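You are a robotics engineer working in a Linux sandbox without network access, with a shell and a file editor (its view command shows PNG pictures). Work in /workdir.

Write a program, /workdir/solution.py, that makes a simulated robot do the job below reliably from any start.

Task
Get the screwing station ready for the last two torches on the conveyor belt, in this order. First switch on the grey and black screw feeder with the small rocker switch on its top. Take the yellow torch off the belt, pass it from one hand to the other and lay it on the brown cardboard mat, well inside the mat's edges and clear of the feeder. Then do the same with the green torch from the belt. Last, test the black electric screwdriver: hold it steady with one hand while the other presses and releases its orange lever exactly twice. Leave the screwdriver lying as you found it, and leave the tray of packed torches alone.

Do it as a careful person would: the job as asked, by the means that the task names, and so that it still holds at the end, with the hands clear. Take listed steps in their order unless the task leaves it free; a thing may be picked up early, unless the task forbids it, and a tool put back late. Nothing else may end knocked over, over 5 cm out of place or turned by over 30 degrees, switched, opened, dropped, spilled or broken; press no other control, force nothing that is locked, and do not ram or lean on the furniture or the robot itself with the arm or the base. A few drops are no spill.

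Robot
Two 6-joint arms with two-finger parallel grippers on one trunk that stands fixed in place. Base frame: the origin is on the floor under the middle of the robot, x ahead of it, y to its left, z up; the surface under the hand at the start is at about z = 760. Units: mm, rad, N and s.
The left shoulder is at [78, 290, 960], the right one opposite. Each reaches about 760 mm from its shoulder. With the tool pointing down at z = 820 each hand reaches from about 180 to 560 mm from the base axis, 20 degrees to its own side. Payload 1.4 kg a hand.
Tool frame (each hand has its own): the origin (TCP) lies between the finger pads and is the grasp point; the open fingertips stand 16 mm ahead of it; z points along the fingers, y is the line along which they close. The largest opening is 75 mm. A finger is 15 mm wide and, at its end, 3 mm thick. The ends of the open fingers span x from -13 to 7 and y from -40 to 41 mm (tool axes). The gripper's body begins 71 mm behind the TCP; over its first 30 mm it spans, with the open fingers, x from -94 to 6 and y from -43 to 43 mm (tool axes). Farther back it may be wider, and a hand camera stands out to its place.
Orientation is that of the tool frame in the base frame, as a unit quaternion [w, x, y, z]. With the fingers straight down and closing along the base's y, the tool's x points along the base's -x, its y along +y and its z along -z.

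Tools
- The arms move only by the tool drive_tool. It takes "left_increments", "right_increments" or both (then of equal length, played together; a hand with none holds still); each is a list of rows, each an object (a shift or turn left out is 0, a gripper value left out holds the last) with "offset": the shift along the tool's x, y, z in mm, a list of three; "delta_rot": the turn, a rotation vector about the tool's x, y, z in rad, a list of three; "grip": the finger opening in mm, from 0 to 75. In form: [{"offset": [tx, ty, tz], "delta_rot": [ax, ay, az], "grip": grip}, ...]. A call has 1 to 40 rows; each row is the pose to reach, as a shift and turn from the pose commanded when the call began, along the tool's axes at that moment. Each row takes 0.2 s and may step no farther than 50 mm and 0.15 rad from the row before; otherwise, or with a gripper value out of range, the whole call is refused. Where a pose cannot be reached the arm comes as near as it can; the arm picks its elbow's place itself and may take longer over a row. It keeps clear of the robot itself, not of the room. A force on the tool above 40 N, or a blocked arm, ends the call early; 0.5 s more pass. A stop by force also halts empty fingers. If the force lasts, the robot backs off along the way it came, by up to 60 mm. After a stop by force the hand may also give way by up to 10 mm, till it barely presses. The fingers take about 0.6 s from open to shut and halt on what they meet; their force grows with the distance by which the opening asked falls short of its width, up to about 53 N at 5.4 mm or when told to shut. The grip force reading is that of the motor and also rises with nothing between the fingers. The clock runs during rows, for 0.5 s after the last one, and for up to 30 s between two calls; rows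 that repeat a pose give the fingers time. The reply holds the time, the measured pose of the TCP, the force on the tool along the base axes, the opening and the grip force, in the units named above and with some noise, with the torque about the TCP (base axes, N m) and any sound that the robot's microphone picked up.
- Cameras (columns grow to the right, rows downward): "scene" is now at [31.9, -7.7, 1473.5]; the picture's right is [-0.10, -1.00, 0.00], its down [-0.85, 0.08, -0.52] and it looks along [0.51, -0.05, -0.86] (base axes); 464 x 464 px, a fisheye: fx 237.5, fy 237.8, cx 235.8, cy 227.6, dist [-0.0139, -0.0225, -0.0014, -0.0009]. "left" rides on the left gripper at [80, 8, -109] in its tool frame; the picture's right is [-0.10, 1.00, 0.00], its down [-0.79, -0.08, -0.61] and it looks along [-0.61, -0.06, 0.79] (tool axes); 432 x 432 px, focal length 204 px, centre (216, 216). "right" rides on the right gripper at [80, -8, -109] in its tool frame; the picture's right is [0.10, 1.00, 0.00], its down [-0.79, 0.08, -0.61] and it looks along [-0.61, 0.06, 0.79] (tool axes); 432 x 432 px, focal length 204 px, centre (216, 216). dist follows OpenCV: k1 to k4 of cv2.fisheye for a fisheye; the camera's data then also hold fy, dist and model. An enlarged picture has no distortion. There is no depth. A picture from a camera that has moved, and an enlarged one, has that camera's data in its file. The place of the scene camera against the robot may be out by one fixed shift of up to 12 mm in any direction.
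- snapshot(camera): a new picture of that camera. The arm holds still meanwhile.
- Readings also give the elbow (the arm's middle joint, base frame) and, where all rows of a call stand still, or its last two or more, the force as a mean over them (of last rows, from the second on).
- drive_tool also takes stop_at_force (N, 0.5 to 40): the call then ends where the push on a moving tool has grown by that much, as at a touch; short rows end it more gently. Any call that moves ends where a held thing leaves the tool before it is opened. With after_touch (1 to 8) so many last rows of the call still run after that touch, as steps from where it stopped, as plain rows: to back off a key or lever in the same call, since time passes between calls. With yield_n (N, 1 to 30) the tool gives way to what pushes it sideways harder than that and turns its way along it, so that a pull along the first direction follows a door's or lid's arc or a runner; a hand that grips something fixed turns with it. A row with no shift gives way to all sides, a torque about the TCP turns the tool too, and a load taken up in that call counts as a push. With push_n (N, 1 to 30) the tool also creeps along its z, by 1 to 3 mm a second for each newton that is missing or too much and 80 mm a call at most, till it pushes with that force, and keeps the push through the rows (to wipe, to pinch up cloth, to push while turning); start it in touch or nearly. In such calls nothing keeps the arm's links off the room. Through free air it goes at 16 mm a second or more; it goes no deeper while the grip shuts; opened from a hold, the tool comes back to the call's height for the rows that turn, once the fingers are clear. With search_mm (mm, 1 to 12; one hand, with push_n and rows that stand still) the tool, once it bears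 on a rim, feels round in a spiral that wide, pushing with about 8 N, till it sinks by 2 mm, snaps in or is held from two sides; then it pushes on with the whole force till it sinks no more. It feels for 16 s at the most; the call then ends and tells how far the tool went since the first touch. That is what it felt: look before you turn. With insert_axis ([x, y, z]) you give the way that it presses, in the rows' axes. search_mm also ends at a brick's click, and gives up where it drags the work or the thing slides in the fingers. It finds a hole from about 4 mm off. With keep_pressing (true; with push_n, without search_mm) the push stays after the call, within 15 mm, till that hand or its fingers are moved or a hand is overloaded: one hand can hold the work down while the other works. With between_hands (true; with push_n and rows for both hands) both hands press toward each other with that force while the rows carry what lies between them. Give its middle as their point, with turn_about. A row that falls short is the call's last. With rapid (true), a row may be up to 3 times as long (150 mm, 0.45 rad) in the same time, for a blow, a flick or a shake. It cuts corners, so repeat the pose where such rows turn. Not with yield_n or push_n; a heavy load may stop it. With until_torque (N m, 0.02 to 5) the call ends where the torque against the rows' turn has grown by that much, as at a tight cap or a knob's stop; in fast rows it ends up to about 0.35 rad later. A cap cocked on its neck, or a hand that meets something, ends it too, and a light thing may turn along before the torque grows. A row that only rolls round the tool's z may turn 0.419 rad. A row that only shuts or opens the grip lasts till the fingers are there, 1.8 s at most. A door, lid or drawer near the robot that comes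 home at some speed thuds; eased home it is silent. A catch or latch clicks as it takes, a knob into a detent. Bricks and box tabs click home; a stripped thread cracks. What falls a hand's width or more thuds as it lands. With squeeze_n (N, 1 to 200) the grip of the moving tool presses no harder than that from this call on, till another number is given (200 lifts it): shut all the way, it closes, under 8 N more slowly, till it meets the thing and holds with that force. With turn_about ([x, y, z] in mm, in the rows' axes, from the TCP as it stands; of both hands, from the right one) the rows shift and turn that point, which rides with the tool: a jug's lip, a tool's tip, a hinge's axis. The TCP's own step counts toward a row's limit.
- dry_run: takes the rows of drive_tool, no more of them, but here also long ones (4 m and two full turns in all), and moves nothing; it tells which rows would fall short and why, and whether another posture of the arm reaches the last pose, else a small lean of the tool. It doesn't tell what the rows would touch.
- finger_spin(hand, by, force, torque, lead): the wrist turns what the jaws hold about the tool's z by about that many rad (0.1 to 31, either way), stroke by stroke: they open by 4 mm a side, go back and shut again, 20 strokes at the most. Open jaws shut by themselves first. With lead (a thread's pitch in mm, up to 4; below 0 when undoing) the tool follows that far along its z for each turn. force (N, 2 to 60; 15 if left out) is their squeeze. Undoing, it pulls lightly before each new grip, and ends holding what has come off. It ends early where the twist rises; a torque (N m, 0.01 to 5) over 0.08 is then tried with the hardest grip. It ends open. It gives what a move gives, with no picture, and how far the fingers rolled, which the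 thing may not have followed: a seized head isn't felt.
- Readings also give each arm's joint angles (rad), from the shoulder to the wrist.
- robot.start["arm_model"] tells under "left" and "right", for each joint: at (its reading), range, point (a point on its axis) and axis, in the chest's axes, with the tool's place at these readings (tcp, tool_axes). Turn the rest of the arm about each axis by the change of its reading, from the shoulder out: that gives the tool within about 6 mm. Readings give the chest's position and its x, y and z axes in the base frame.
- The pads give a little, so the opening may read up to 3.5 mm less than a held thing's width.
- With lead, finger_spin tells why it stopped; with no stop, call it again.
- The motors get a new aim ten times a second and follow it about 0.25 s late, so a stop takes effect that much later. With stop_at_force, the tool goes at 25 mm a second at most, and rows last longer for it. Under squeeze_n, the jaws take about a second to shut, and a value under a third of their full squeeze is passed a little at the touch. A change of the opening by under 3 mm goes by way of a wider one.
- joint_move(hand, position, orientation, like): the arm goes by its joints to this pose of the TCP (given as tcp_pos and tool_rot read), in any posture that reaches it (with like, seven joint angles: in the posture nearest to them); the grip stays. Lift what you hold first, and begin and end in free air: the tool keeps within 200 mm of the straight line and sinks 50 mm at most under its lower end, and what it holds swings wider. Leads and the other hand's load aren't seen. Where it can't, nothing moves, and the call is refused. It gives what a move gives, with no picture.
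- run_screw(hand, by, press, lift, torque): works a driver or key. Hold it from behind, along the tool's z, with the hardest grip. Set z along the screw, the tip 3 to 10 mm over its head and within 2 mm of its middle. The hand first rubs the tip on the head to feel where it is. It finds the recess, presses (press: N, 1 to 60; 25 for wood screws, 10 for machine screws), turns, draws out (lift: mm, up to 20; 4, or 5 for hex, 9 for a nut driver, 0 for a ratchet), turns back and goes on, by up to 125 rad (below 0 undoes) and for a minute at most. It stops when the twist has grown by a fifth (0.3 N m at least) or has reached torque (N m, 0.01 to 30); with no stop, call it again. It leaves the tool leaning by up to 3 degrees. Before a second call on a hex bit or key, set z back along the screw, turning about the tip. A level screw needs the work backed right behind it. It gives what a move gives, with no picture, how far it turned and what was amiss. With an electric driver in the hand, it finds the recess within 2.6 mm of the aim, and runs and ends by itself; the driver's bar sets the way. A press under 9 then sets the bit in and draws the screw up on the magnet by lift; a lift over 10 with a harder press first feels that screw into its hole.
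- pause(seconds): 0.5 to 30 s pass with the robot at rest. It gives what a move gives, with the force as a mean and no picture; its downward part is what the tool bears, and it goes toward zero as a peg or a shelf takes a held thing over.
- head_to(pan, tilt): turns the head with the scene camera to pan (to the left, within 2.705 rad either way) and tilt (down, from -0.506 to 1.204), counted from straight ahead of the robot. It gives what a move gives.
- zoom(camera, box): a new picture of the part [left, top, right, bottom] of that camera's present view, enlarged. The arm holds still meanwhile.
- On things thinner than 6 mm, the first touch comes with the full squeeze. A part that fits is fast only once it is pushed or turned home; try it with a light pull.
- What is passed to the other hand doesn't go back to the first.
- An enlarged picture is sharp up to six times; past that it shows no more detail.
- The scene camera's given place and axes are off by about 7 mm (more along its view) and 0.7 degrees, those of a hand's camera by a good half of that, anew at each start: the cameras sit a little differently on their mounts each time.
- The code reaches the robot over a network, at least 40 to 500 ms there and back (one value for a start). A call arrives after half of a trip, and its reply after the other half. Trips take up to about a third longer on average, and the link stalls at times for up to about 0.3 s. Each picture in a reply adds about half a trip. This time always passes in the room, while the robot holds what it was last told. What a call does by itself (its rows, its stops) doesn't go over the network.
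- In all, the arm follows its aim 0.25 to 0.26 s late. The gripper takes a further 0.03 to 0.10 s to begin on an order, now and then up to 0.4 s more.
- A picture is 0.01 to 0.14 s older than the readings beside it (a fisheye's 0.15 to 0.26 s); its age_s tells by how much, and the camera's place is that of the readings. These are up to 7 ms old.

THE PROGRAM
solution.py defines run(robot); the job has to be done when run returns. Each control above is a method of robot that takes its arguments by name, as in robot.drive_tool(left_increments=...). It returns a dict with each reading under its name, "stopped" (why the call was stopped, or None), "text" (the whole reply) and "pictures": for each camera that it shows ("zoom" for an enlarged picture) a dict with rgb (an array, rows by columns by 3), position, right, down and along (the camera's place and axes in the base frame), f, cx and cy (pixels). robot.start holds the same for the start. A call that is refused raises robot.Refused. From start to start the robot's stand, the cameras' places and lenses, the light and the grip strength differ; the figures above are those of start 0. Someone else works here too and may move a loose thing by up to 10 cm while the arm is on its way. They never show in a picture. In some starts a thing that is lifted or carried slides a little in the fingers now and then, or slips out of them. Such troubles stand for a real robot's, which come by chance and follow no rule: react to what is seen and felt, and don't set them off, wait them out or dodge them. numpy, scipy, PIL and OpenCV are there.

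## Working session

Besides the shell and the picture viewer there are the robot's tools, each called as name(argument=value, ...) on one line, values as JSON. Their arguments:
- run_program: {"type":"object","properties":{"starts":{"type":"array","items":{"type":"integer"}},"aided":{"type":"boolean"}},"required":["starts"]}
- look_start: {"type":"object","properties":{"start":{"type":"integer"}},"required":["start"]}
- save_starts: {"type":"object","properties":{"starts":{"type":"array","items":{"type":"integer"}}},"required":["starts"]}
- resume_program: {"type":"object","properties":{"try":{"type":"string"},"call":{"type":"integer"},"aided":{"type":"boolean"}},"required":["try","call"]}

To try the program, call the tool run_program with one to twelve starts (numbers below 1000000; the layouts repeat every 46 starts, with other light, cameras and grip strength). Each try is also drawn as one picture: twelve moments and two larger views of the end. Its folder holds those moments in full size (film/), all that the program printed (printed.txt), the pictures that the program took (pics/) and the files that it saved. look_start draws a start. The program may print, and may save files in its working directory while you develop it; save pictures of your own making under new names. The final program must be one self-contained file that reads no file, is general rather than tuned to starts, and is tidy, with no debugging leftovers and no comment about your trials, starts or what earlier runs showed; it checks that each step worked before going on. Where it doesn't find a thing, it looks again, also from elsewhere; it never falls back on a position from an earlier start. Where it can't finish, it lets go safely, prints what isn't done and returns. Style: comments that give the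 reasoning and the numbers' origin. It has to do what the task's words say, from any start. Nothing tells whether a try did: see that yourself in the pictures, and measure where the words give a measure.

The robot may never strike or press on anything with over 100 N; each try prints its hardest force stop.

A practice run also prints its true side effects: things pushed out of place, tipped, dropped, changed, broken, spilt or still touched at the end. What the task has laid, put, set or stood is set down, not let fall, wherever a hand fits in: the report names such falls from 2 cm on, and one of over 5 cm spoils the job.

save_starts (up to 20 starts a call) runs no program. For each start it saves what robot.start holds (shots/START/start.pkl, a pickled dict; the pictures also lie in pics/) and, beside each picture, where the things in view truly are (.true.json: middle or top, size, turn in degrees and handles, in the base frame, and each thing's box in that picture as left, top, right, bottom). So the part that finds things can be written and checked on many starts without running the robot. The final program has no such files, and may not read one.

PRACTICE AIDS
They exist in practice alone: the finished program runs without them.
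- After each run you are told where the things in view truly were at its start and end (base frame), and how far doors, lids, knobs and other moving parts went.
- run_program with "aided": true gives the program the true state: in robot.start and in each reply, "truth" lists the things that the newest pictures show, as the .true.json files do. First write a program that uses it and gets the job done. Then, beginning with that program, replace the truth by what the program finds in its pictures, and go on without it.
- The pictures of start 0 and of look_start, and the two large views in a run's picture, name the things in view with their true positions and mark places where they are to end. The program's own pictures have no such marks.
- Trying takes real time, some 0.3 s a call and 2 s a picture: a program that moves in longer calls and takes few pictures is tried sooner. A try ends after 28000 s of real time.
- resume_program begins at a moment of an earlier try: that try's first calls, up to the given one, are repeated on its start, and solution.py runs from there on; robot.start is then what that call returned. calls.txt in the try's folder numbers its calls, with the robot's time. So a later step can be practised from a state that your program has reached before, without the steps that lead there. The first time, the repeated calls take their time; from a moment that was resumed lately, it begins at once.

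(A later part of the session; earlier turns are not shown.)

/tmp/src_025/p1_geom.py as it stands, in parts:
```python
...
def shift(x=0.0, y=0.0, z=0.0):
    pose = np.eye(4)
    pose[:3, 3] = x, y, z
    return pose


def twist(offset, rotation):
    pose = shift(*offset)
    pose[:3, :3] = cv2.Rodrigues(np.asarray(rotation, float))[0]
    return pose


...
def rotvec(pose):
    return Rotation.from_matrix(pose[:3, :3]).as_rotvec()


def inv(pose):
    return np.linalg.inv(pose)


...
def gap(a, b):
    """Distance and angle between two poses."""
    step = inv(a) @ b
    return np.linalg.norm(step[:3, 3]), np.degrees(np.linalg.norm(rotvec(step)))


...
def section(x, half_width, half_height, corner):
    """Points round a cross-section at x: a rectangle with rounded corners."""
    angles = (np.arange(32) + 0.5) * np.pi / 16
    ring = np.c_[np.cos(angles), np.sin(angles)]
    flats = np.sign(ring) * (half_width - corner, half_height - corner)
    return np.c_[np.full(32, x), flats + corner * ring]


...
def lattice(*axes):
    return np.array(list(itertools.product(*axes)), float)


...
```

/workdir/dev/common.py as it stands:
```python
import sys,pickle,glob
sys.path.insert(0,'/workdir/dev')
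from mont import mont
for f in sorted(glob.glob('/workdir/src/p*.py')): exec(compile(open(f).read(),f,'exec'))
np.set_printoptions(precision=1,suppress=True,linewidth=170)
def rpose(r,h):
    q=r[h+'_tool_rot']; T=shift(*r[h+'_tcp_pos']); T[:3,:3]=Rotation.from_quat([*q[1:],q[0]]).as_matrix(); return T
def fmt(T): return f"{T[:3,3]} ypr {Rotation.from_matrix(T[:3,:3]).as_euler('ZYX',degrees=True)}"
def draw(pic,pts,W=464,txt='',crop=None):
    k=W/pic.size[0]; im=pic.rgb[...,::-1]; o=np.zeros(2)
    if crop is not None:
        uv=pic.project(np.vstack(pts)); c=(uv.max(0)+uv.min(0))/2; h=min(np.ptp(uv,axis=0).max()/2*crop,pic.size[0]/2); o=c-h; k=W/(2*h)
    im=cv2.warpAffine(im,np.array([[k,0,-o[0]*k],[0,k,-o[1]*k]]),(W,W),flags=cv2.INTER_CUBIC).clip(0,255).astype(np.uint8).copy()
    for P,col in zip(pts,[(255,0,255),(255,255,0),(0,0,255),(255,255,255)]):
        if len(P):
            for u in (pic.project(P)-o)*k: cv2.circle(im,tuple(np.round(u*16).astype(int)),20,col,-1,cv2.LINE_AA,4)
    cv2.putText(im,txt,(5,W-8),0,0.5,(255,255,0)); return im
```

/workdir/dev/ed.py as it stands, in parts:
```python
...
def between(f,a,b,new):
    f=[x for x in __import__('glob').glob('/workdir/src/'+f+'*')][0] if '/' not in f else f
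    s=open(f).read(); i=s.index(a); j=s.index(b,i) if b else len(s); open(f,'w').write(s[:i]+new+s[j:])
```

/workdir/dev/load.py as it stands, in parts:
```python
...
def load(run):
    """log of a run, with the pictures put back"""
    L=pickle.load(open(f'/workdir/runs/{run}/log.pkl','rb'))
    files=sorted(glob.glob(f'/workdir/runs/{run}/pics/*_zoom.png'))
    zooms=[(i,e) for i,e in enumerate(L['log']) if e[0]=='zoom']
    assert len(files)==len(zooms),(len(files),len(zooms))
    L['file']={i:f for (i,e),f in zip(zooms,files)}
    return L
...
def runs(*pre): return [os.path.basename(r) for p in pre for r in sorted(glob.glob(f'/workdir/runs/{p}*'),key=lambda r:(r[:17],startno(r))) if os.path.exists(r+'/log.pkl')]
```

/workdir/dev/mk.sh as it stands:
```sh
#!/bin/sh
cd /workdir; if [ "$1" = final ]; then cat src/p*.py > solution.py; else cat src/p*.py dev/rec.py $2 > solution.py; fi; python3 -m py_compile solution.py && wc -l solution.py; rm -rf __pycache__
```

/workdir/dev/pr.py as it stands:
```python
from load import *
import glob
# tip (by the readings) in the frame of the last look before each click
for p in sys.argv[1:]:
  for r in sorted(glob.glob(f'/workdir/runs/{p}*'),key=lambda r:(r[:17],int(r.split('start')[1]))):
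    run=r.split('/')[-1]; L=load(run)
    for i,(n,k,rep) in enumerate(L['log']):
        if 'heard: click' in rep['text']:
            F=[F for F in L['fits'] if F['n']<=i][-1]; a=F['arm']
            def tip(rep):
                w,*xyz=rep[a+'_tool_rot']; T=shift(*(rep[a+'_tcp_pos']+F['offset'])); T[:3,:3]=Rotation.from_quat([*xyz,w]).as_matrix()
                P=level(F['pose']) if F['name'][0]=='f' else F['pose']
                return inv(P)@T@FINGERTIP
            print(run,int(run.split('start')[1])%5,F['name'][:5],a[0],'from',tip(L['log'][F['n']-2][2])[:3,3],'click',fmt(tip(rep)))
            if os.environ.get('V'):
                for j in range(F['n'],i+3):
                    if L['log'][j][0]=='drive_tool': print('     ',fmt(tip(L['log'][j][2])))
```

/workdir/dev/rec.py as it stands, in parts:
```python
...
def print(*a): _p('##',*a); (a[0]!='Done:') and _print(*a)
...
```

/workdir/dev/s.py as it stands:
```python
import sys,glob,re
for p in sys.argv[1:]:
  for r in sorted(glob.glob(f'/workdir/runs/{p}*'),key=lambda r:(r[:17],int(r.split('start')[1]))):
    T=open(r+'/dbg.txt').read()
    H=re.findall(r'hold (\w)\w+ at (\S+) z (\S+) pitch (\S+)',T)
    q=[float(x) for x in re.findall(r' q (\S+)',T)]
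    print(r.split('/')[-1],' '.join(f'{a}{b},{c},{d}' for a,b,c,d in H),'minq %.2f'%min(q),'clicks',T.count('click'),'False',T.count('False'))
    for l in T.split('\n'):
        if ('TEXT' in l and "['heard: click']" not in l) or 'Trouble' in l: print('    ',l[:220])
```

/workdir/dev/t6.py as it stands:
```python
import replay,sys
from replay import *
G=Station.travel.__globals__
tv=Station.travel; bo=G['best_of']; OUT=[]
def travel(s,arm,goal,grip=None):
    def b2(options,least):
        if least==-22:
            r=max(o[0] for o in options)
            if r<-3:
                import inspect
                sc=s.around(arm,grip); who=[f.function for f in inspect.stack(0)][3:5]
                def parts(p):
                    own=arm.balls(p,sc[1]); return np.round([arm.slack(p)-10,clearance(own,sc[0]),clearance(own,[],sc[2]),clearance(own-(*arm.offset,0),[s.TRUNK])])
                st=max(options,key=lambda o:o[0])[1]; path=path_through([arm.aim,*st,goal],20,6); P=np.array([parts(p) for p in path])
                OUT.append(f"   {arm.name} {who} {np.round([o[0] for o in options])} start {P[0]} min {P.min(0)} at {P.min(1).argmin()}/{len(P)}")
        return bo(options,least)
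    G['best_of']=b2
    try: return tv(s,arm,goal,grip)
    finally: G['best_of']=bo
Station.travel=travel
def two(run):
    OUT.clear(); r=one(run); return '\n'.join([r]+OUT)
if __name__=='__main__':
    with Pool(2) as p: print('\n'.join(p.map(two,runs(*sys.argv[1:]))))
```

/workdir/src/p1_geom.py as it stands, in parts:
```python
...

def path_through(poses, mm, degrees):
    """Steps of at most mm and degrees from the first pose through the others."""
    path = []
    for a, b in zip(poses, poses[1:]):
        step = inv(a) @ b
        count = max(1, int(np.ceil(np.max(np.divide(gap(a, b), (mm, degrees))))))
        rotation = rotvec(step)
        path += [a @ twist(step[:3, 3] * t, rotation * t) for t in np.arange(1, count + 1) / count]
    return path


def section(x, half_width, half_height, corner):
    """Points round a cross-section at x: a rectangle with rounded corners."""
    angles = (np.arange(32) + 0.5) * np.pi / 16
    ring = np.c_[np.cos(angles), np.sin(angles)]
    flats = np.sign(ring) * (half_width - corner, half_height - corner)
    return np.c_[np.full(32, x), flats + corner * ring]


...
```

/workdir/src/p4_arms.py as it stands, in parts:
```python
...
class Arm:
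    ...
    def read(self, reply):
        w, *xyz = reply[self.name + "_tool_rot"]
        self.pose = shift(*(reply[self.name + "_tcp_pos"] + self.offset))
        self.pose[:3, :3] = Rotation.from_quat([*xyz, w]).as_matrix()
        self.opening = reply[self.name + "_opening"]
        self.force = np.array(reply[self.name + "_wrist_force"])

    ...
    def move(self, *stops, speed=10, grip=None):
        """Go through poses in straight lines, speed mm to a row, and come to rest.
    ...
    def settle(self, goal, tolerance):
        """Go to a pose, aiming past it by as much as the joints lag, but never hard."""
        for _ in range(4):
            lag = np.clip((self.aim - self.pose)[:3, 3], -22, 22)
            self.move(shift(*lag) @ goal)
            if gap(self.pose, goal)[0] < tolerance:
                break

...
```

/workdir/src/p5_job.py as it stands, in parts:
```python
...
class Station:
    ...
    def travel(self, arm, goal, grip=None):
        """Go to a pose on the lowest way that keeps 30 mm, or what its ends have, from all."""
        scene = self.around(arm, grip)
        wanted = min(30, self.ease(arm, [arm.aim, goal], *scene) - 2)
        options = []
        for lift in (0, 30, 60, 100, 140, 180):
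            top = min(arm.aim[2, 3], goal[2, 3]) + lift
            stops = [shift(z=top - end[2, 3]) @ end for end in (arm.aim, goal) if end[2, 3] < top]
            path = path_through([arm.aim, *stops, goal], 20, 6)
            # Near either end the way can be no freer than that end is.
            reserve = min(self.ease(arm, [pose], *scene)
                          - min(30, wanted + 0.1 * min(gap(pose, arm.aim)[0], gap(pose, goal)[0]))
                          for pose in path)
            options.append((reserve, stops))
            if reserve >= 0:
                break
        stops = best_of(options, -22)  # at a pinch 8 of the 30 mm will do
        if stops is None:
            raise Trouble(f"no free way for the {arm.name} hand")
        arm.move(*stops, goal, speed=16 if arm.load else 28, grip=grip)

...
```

```bash
cd /workdir && cp -r src /tmp/src_027 && python3 - <<'EOF'
import sys; sys.path.insert(0,'dev'); from ed import *
between('p1','def path_through(','def section(','''def part_way(a, b, share):
    step = inv(a) @ b
    return a @ twist(step[:3, 3] * share, rotvec(step) * share)


def path_through(poses, mm, degrees):
    """Steps of at most mm and degrees from the first pose through the others."""
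    path = []
    for a, b in zip(poses, poses[1:]):
        count = max(1, int(np.ceil(np.max(np.divide(gap(a, b), (mm, degrees))))))
        path += [part_way(a, b, k / count) for k in range(1, count + 1)]
    return path


''')
sub('p5','''        for lift in (0, 30, 60, 100, 140, 180):
            top = min(arm.aim[2, 3], goal[2, 3]) + lift
            stops = [shift(z=top - end[2, 3]) @ end for end in (arm.aim, goal) if end[2, 3] < top]
''','''        # Straight up and down comes first; at arm's length only a slanting climb is in reach.
        for slant, lift in lattice((0, 0.15, 0.3), (0, 30, 60, 100, 140, 180)):
            top = min(arm.aim[2, 3], goal[2, 3]) + lift
            ends = [part_way(arm.aim, goal, share) for share in (slant, 1 - slant)]
            stops = [shift(z=top - end[2, 3]) @ end for end in ends if end[2, 3] < top]
''')
s=open('dev/t6.py').read()
s=s.replace("r=max(o[0] for o in options)","r=max(o[0] for o in options[:6])").replace("        return bo(options,least)","        return bo(options[:6] if least==-22 else options,least)").replace("{np.round([o[0] for o in options])}","{r:.0f} -> {max(o[0] for o in options):.0f} #{np.argmax([o[0] for o in options])}")
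open('dev/t7.py','w').write(s)
EOF
python3 dev/t7.py 027; python3 dev/pr.py 027 | grep screw | cut -c5-120
```

```text
027_start200 call 81: drive_tool 25 vs drive_tool 17 81/197 first None worst 0.000
027_start1201 call 9: drive_tool 99 vs drive_tool 91 9/206 first None worst 0.000
027_start2302 same 196/196 first None worst 0.000
027_start3403 same 204/204 first None worst 0.000
   right ['lay_down', 'move_torch'] -5 -> 0 #14 start [132.  48. 257.  67.] min [ 33.  34. 140.  29.] at 9/11
   right ['park', 'survey'] -10 -> 8 #8 start [ 26.  55. 123.  37.] min [ 26.  38. 123.  37.] at 0/30
027_start14504 call 9: drive_tool 83 vs drive_tool 75 9/198 first None worst 0.000
027_start25605 call 19: drive_tool 83 vs drive_tool 75 19/216 first None worst 0.000
027_start136706 same 187/187 first None worst 0.000
   right ['lay_down', 'move_torch'] -8 -> 2 #8 start [149.  40. 247.  98.] min [ 19.  36. 130.  54.] at 14/15
   right ['park', 'survey'] -10 -> 6 #8 start [ 24.  54. 129.  50.] min [ 24.  36. 129.  50.] at 0/30
027_start247807 same 207/207 first None worst 0.000
   right ['lay_down', 'move_torch'] -4 -> 1 #7 start [106.  36. 147. 131.] min [ 33.  31. 109.  39.] at 3/12
027_start358908 call 70: drive_tool 65 vs drive_tool 57 70/205 first None worst 0.000
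027_start469009 same 207/207 first None worst 0.000
   right ['lay_down', 'move_torch'] -8 -> 2 #8 start [160.  37. 265. 142.] min [ 14.  37. 131.  86.] at 14/15
start200 0 screw r from [-0.6 -0.2 35.7] click [ 1.3  0.  24.7] ypr [157.4  29.2 140.1]
start200 0 screw r from [-0.6 -0.6 37. ] click [ 1.3  1.5 26.5] ypr [157.7  29.6 140.8]
start1201 1 screw r from [ 0.1  0.3 37.4] click [ 0.  -0.7 22.4] ypr [172.1  34.7 166.4]
start1201 1 screw r from [ 0.5  0.1 36.5] click [-0.2 -0.8 23.1] ypr [172.2  34.7 166.5]
start2302 2 screw r from [-0.1 -2.1 36.3] click [-0.3 -3.7 26.8] ypr [139.1  28.4 160.1]
start2302 2 screw r from [-0.3 -2.5 36.7] click [ 0.8 -0.3 26.5] ypr [138.   28.2 159.5]
start3403 3 screw r from [ 1.7 -0.4 35.3] click [ 0.6 -0.6 24.1] ypr [171.3  35.3 165. ]
start3403 3 screw r from [ 0.5  1.2 35.9] click [ 0.4 -0.9 24.5] ypr [171.7  35.7 165.5]
start14504 4 screw r from [-1.8 -2.2 36.7] click [ 0.6  0.8 23.2] ypr [161.   33.  164.6]
start14504 4 screw r from [ 0.8 -2.4 36. ] click [ 0.6 -0.2 22.4] ypr [161.   33.1 164.9]
start25605 0 screw r from [-0.2 -2.7 35.9] click [-0.4 -2.8 21.9] ypr [162.5  33.6 167.2]
start25605 0 screw r from [ 0.6 -1.  38.8] click [ 0.2 -1.9 22.5] ypr [161.9  33.5 166.5]
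start136706 1 screw r from [-0.4 -1.7 36.1] click [ 0.1 -1.3 22.3] ypr [162.3  33.2 166.8]
start136706 1 screw r from [ 0.1 -1.3 36.6] click [-0.3 -1.3 22.7] ypr [162.4  32.9 166.7]
start247807 2 screw r from [-0.3 -1.4 37.5] click [ 0.  -0.8 23. ] ypr [172.2  34.9 166.5]
start247807 2 screw r from [-0.6  0.3 38.1] click [-0.  -1.1 23.9] ypr [172.1  34.8 166. ]
start358908 3 screw r from [ 0.8 -4.2 35.7] click [ 0.8  0.3 26.5] ypr [157.7  28.6 140.2]
start358908 3 screw r from [-0.7 -1.9 36.6] click [ 1.2  0.1 26. ] ypr [157.6  29.2 140.6]
start469009 4 screw r from [-0.4 -1.5 35.8] click [-0.2 -0.7 23.4] ypr [162.1  33.3 166.4]
start469009 4 screw r from [-0.1 -1.6 35.9] click [ 0.4 -0.4 22.2] ypr [162.2  33.6 166.3]
```

```bash
cd /workdir && python3 - <<'EOF'
import sys; sys.path.insert(0,'dev')
from load import *
for run in runs('027')+['025_start103','017_start31']:
    L=load(run); o=[]
    for i,(n,k,rep) in enumerate(L['log']):
        if 'heard: click' in rep['text']:
            F=[F for F in L['fits'] if F['n']<=i][-1]
            if F['name'][0]!='s': continue
            way=-F['pose'][:3,2]; f=lambda j:np.array(L['log'][j][2]['right_wrist_force'])@way
            p=lambda j:np.array(L['log'][j][2]['right_tcp_pos'])@way
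            o.append('%2d steps F '%(i-F['n']+1)+' '.join('%4.1f'%(f(F['n']-2)-f(j)) for j in range(i-3,i+2))+' dz %.1f'%(p(i+1)-p(i)))
    print(run[4:].ljust(12),' | '.join(o))
EOF
```

```text
start200      9 steps F  1.6  1.4  2.1  1.1  1.5 dz 0.3 |  8 steps F -0.2  0.6  2.6  1.8  1.7 dz 0.8
start1201     8 steps F -0.6  0.2  1.0  3.0  5.8 dz 0.5 |  8 steps F  2.2  2.0  4.9  5.9 10.4 dz 0.8
start2302     6 steps F  3.6  4.3  6.4  6.6 10.0 dz 1.2 |  6 steps F -0.1  0.6  2.3  3.0  4.2 dz 1.0
start3403     8 steps F  2.8  5.0  5.4  6.3 11.4 dz 0.9 |  7 steps F  1.4  1.9  3.8  4.1  7.0 dz 1.0
start14504    8 steps F  0.6  1.3  2.4  4.2  4.7 dz 1.6 |  9 steps F  0.1  2.2  3.8  2.9  7.0 dz 1.0
start25605    7 steps F  2.3  0.8  3.8  5.1 11.4 dz 1.2 |  9 steps F  0.3  0.2  1.6  3.0  6.5 dz 1.0
start136706   8 steps F  2.9  3.4  5.4  6.1  9.8 dz 1.0 |  8 steps F  1.8  3.5  3.6  6.1 10.2 dz 1.4
start247807   8 steps F -0.2  2.6  2.7  3.6  8.5 dz 0.4 |  8 steps F -1.5 -0.7  1.8  1.2  3.8 dz 1.6
start358908   8 steps F  1.6  2.7  2.7  2.4  2.9 dz 1.0 |  8 steps F -0.7  1.3  2.4  4.0  2.7 dz 0.6
start469009   7 steps F  1.8  0.8  3.2  3.0  3.9 dz 1.6 |  9 steps F  2.1  4.0  3.7  4.6  7.0 dz 0.6
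start103      8 steps F -0.0  0.0  3.7  3.6 10.4 dz 0.3 |  7 steps F  0.3 -0.4  1.6  3.2  2.9 dz 0.8Traceback (most recent call last):
  File "<stdin>", line 11, in <module>
  File "<stdin>", line 11, in <genexpr>
  File "<stdin>", line 9, in <lambda>
KeyError: 'right_wrist_force'
```

```bash
cd /workdir && python3 - <<'EOF'
import sys; sys.path.insert(0,'dev'); from ed import *
between('p4','''        A step of 2 mm adds 3 N at most.''','''        self.settle(shift(*-6 * way) @ start, 4)''','''        A step of 2 mm adds about 3 N. The lever needs up to 8 N and the screwdriver slides
        at 20 N, so the push is given up in between. After the click, one to three more
        steps take the control to its stop.
        """
        start, rest, before, past_click = self.pose, self.force, self.clicks, 0
        for _ in range(24):
            past_click += self.clicks > before
            aside = (contact - self.pose)[:3, 3]
            aside -= way * (aside @ way)  # the soft joints drift sideways; steer against it
            self.move(shift(*(2 * way + np.clip(0.7 * aside, -1.5, 1.5))) @ self.aim, speed=1.5)
            bears = (rest - self.force) @ way > (5 if past_click else 16)
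            if bears or past_click == 3 or (self.pose - contact)[:3, 3] @ way > depth:
                break
''')
EOF
sh dev/mk.sh; python3 -c "print([(s,s%46%5) for s in (200,358908,103,507,512,517,522,527)])"
```

```text
1453 solution.py
[(200, 1), (358908, 1), (103, 1), (507, 1), (512, 1), (517, 1), (522, 1), (527, 1)]
```

run_program(starts=[200,358908,507,512])

```text
start 200: the program ran to its end; ended at 290 s after 212 calls; force stops 0; side effects: none; picture: runs/028_start200/film.png
truly, at the start (base frame, mm): feeder power switch middle [471.0, -157.0, 904.0], turned to -12.0 degrees (shut -12.0, open 12.0); unscrewed torch middle [553.0, 100.0, 782.0], turned -90.0 degrees; taped cardboard mat top [335.0, 120.0, 762.0], turned -90.0 degrees; unscrewed torch middle [554.0, 220.0, 782.0], turned -90.0 degrees; electric screwdriver middle [276.0, -193.0, 782.0], turned -165.0 degrees; screwdriver lever middle [264.0, -196.0, 799.0], turned to -0.0 degrees (shut 0.0, open 4.0); torch switch middle [343.0, 307.0, 872.0], slid to -0.0 (shut 0.0, open 5.0); direction switch middle [285.0, -263.0, 795.0], slid to 0.0 (shut 0.0, open 6.0); torch plug slider middle [258.0, 307.0, 860.0], slid to 0.0 (shut 0.0, open 16.0); screwed torch middle [321.0, 311.0, 853.0], turned 92.0 degrees; screw box middle [369.0, -293.0, 790.0], turned -88.0 degrees; feeder plug middle [459.0, -420.0, 845.0], turned -90.0 degrees; bit box middle [290.0, -425.0, 771.0], turned -94.0 degrees; spare bit middle [304.0, -425.0, 766.0], turned 179.0 degrees; spare bit middle [290.0, -425.0, 766.0], turned 176.0 degrees; spare bit middle [277.0, -425.0, 766.0], turned 173.0 degrees
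truly, at the end (base frame, mm): feeder power switch middle [471.0, -157.0, 904.0], turned to 12.0 degrees (shut -12.0, open 12.0); unscrewed torch middle [358.0, 84.0, 785.0], turned 88.0 degrees; taped cardboard mat top [335.0, 120.0, 762.0], turned -90.0 degrees; unscrewed torch middle [360.0, 191.0, 785.0], turned 103.0 degrees; electric screwdriver middle [277.0, -192.0, 782.0], turned -166.0 degrees; screwdriver lever middle [264.0, -196.0, 799.0], turned to -0.0 degrees (shut 0.0, open 4.0); torch switch middle [343.0, 307.0, 872.0], slid to -0.0 (shut 0.0, open 5.0); feeder plug middle [459.0, -420.0, 845.0], turned -90.0 degrees; screwed torch middle [321.0, 311.0, 853.0], turned 92.0 degrees; screwed torch middle [312.0, 406.0, 834.0], turned 83.0 degrees; torch plug slider middle [258.0, 307.0, 860.0], slid to 0.0 (shut 0.0, open 16.0); screwed torch middle [280.0, 353.0, 824.0], turned -62.0 degrees; feeder cord middle [445.0, -321.0, 771.0]; screw box middle [369.0, -293.0, 790.0], turned -88.0 degrees; screwed torch middle [276.0, 446.0, 825.0], turned -61.0 degrees; screw middle [370.0, -320.0, 766.0], turned -7.0 degrees
truly, parts that move: feeder power switch turns from -12 (shut) to 12 (open) degrees: -12 at the start, -12 to 12 on the way, 12 at the end; screwdriver lever turns from 0 (shut) to 4 (open) degrees: -0 at the start, -0 to 3.6 on the way, -0 at the end; torch switch slides from 0 (shut) to 5 (open) mm: -0 at the start, -0 to -0 on the way, -0 at the end; direction switch slides from 0 (shut) to 6 (open) mm: 0 at the start, 0 to 0 on the way, 0 at the end; torch plug slider slides from 0 (shut) to 16 (open) mm: 0 at the start, 0 to 0 on the way, 0 at the end; screwdriver bit turns from 0 (shut) to 360 (open) degrees: -0 at the start,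 -0 to 59598.6 on the way, 59598.6 at the end

start 358908: the program ran to its end; ended at 296 s after 211 calls; force stops 0; side effects: none; picture: runs/028_start358908/film.png
truly, at the start (base frame, mm): feeder power switch middle [471.0, -157.0, 904.0], turned to -12.0 degrees (shut -12.0, open 12.0); unscrewed torch middle [553.0, 100.0, 782.0], turned -90.0 degrees; taped cardboard mat top [335.0, 120.0, 762.0], turned -90.0 degrees; unscrewed torch middle [554.0, 220.0, 782.0], turned -90.0 degrees; electric screwdriver middle [276.0, -193.0, 782.0], turned -165.0 degrees; screwdriver lever middle [264.0, -196.0, 799.0], turned to -0.0 degrees (shut 0.0, open 4.0); direction switch middle [285.0, -263.0, 795.0], slid to 0.0 (shut 0.0, open 6.0); torch switch middle [343.0, 307.0, 872.0], slid to -0.0 (shut 0.0, open 5.0); torch plug slider middle [258.0, 307.0, 860.0], slid to 0.0 (shut 0.0, open 16.0); screwed torch middle [320.0, 311.0, 853.0], turned 92.0 degrees; screw box middle [369.0, -293.0, 790.0], turned -88.0 degrees; feeder plug middle [459.0, -420.0, 845.0], turned -90.0 degrees; bit box middle [290.0, -425.0, 771.0], turned -94.0 degrees; spare bit middle [304.0, -425.0, 766.0], turned 179.0 degrees; spare bit middle [290.0, -425.0, 766.0], turned 176.0 degrees; spare bit middle [277.0, -425.0, 766.0], turned 173.0 degrees
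truly, at the end (base frame, mm): feeder power switch middle [471.0, -157.0, 904.0], turned to 12.0 degrees (shut -12.0, open 12.0); unscrewed torch middle [279.0, 148.0, 785.0], turned 177.0 degrees; taped cardboard mat top [335.0, 120.0, 762.0], turned -90.0 degrees; unscrewed torch middle [387.0, 135.0, 785.0], turned -168.0 degrees; electric screwdriver middle [276.0, -193.0, 781.0], turned -165.0 degrees; screwdriver lever middle [263.0, -196.0, 799.0], turned to -0.0 degrees (shut 0.0, open 4.0); torch switch middle [343.0, 307.0, 872.0], slid to -0.0 (shut 0.0, open 5.0); feeder plug middle [459.0, -420.0, 845.0], turned -90.0 degrees; screwed torch middle [320.0, 311.0, 853.0], turned 92.0 degrees; screwed torch middle [312.0, 406.0, 834.0], turned 83.0 degrees; torch plug slider middle [258.0, 307.0, 860.0], slid to 0.0 (shut 0.0, open 16.0); screwed torch middle [280.0, 353.0, 824.0], turned -62.0 degrees; feeder cord middle [445.0, -321.0, 771.0]; screw box middle [370.0, -293.0, 790.0], turned -88.0 degrees; screwed torch middle [276.0, 446.0, 825.0], turned -61.0 degrees; screw middle [373.0, -303.0, 766.0], turned 48.0 degrees
truly, parts that move: feeder power switch turns from -12 (shut) to 12 (open) degrees: -12 at the start, -12 to 12 on the way, 12 at the end; screwdriver lever turns from 0 (shut) to 4 (open) degrees: -0 at the start, -0 to 3.6 on the way, -0 at the end; direction switch slides from 0 (shut) to 6 (open) mm: 0 at the start, 0 to 0 on the way, 0 at the end; torch switch slides from 0 (shut) to 5 (open) mm: -0 at the start, -0 to -0 on the way, -0 at the end; torch plug slider slides from 0 (shut) to 16 (open) mm: 0 at the start, 0 to 0 on the way, 0 at the end; screwdriver bit turns from 0 (shut) to 360 (open) degrees: -0 at the start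, -0 to 75147 on the way, 75147 at the end

start 507: the program ran to its end; ended at 294 s after 208 calls; force stops 0; side effects: none; picture: runs/028_start507/film.png
truly, at the start (base frame, mm): feeder power switch middle [471.0, -157.0, 904.0], turned to -12.0 degrees (shut -12.0, open 12.0); unscrewed torch middle [553.0, 100.0, 782.0], turned -90.0 degrees; taped cardboard mat top [335.0, 120.0, 762.0], turned -90.0 degrees; unscrewed torch middle [554.0, 220.0, 782.0], turned -90.0 degrees; electric screwdriver middle [276.0, -193.0, 782.0], turned -165.0 degrees; screwdriver lever middle [264.0, -196.0, 799.0], turned to -0.0 degrees (shut 0.0, open 4.0); direction switch middle [285.0, -263.0, 795.0], slid to 0.0 (shut 0.0, open 6.0); torch switch middle [343.0, 307.0, 872.0], slid to -0.0 (shut 0.0, open 5.0); torch plug slider middle [258.0, 307.0, 860.0], slid to 0.0 (shut 0.0, open 16.0); screw box middle [369.0, -293.0, 790.0], turned -88.0 degrees; screwed torch middle [321.0, 311.0, 853.0], turned 92.0 degrees; feeder plug middle [459.0, -420.0, 845.0], turned -90.0 degrees; bit box middle [290.0, -425.0, 771.0], turned -94.0 degrees; spare bit middle [304.0, -425.0, 766.0], turned 179.0 degrees; spare bit middle [290.0, -425.0, 766.0], turned 176.0 degrees; spare bit middle [277.0, -425.0, 766.0], turned 173.0 degrees
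truly, at the end (base frame, mm): feeder power switch middle [471.0, -157.0, 904.0], turned to 12.0 degrees (shut -12.0, open 12.0); unscrewed torch middle [286.0, 148.0, 785.0], turned 177.0 degrees; taped cardboard mat top [335.0, 120.0, 762.0], turned -90.0 degrees; unscrewed torch middle [386.0, 140.0, 785.0], turned -167.0 degrees; electric screwdriver middle [276.0, -193.0, 782.0], turned -165.0 degrees; screwdriver lever middle [264.0, -196.0, 799.0], turned to -0.0 degrees (shut 0.0, open 4.0); feeder plug middle [459.0, -420.0, 845.0], turned -90.0 degrees; torch switch middle [343.0, 307.0, 872.0], slid to -0.0 (shut 0.0, open 5.0); screwed torch middle [321.0, 311.0, 853.0], turned 92.0 degrees; screwed torch middle [312.0, 406.0, 834.0], turned 83.0 degrees; feeder cord middle [445.0, -321.0, 771.0]; screw box middle [369.0, -293.0, 790.0], turned -88.0 degrees; torch plug slider middle [258.0, 307.0, 860.0], slid to 0.0 (shut 0.0, open 16.0); screwed torch middle [280.0, 353.0, 824.0], turned -62.0 degrees; screwed torch middle [276.0, 446.0, 825.0], turned -61.0 degrees; direction switch middle [285.0, -264.0, 795.0], slid to 0.0 (shut 0.0, open 6.0)
truly, parts that move: feeder power switch turns from -12 (shut) to 12 (open) degrees: -12 at the start, -12 to 12 on the way, 12 at the end; screwdriver lever turns from 0 (shut) to 4 (open) degrees: -0 at the start, -0 to 3.6 on the way, -0 at the end; direction switch slides from 0 (shut) to 6 (open) mm: 0 at the start, 0 to 0 on the way, 0 at the end; torch switch slides from 0 (shut) to 5 (open) mm: -0 at the start, -0 to -0 on the way, -0 at the end; torch plug slider slides from 0 (shut) to 16 (open) mm: 0 at the start, 0 to 0 on the way, 0 at the end; screwdriver bit turns from 0 (shut) to 360 (open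) degrees: -0 at the start, -0 to 59963 on the way, 59963 at the end

start 512: the program ran to its end; ended at 278 s after 204 calls; force stops 0; side effects: none; picture: runs/028_start512/film.png
truly, at the start (base frame, mm): feeder power switch middle [471.0, -157.0, 904.0], turned to -12.0 degrees (shut -12.0, open 12.0); unscrewed torch middle [553.0, 100.0, 782.0], turned -90.0 degrees; taped cardboard mat top [335.0, 120.0, 762.0], turned -90.0 degrees; unscrewed torch middle [554.0, 220.0, 782.0], turned -90.0 degrees; electric screwdriver middle [276.0, -193.0, 782.0], turned -165.0 degrees; screwdriver lever middle [264.0, -196.0, 799.0], turned to -0.0 degrees (shut 0.0, open 4.0); torch switch middle [344.0, 307.0, 872.0], slid to -0.0 (shut 0.0, open 5.0); direction switch middle [285.0, -263.0, 795.0], slid to 0.0 (shut 0.0, open 6.0); torch plug slider middle [259.0, 306.0, 861.0], slid to 0.0 (shut 0.0, open 16.0); screwed torch middle [321.0, 311.0, 853.0], turned 92.0 degrees; screw box middle [369.0, -293.0, 790.0], turned -88.0 degrees; feeder plug middle [459.0, -420.0, 845.0], turned -90.0 degrees; bit box middle [290.0, -425.0, 771.0], turned -94.0 degrees; spare bit middle [304.0, -425.0, 766.0], turned 179.0 degrees; spare bit middle [290.0, -425.0, 766.0], turned 176.0 degrees; spare bit middle [277.0, -425.0, 766.0], turned 173.0 degrees
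truly, at the end (base frame, mm): feeder power switch middle [471.0, -157.0, 904.0], turned to 12.0 degrees (shut -12.0, open 12.0); unscrewed torch middle [282.0, 144.0, 785.0], turned -180.0 degrees; taped cardboard mat top [335.0, 120.0, 762.0], turned -90.0 degrees; unscrewed torch middle [386.0, 137.0, 785.0], turned -165.0 degrees; electric screwdriver middle [277.0, -193.0, 781.0], turned -165.0 degrees; screwdriver lever middle [264.0, -196.0, 799.0], turned to -0.0 degrees (shut 0.0, open 4.0); torch switch middle [344.0, 307.0, 872.0], slid to -0.0 (shut 0.0, open 5.0); feeder plug middle [459.0, -420.0, 845.0], turned -90.0 degrees; screwed torch middle [321.0, 311.0, 853.0], turned 92.0 degrees; screwed torch middle [312.0, 406.0, 834.0], turned 83.0 degrees; torch plug slider middle [259.0, 306.0, 861.0], slid to 0.0 (shut 0.0, open 16.0); screwed torch middle [280.0, 353.0, 824.0], turned -62.0 degrees; feeder cord middle [445.0, -321.0, 771.0]; screw box middle [369.0, -293.0, 790.0], turned -88.0 degrees; screwed torch middle [276.0, 445.0, 825.0], turned -61.0 degrees; screwed torch middle [277.0, 382.0, 789.0], turned -87.0 degrees
truly, parts that move: feeder power switch turns from -12 (shut) to 12 (open) degrees: -12 at the start, -12 to 12 on the way, 12 at the end; screwdriver lever turns from 0 (shut) to 4 (open) degrees: -0 at the start, -0 to 3.6 on the way, -0 at the end; torch switch slides from 0 (shut) to 5 (open) mm: -0 at the start, -0 to -0 on the way, -0 at the end; direction switch slides from 0 (shut) to 6 (open) mm: 0 at the start, 0 to 0 on the way, 0 at the end; torch plug slider slides from 0 (shut) to 16 (open) mm: 0 at the start, 0 to 0 on the way, 0 at the end; screwdriver bit turns from 0 (shut) to 360 (open) degrees: -0 at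 the start, -0 to 63508.5 on the way, 63508.5 at the end
```

```bash
cd /workdir && python3 dev/s.py 028; sh dev/mk.sh final && wc -l solution.py && awk 'length>100' solution.py | wc -l && python3 -m py_compile solution.py && grep -n -i -E "truth|open\(|pickle|imwrite|debug|record|trial|start [0-9]|layout" solution.py
```

```text
028_start200 l-62,2,44 l-61,2,43 r16,2,41 r15,3,43 l-58,5,43 l-59,5,47 r19,3,41 r17,3,48 minq 0.82 clicks 3 False 0
028_start507 l-64,2,43 l-63,2,43 r17,1,43 r18,1,45 l-64,2,44 l-63,2,44 r18,1,42 r18,1,43 minq 0.80 clicks 3 False 0
028_start512 l-60,-0,45 l-61,-1,45 r14,4,42 r14,4,42 l-59,2,45 l-59,2,45 r18,4,42 r18,6,45 minq 0.82 clicks 3 False 0
028_start358908 l-63,6,43 l-62,6,43 r17,1,40 r17,3,47 l-57,5,44 l-58,5,51 r16,4,42 r16,5,44 minq 0.60 clicks 3 False 0
1400 solution.py
1400 solution.py
0
```

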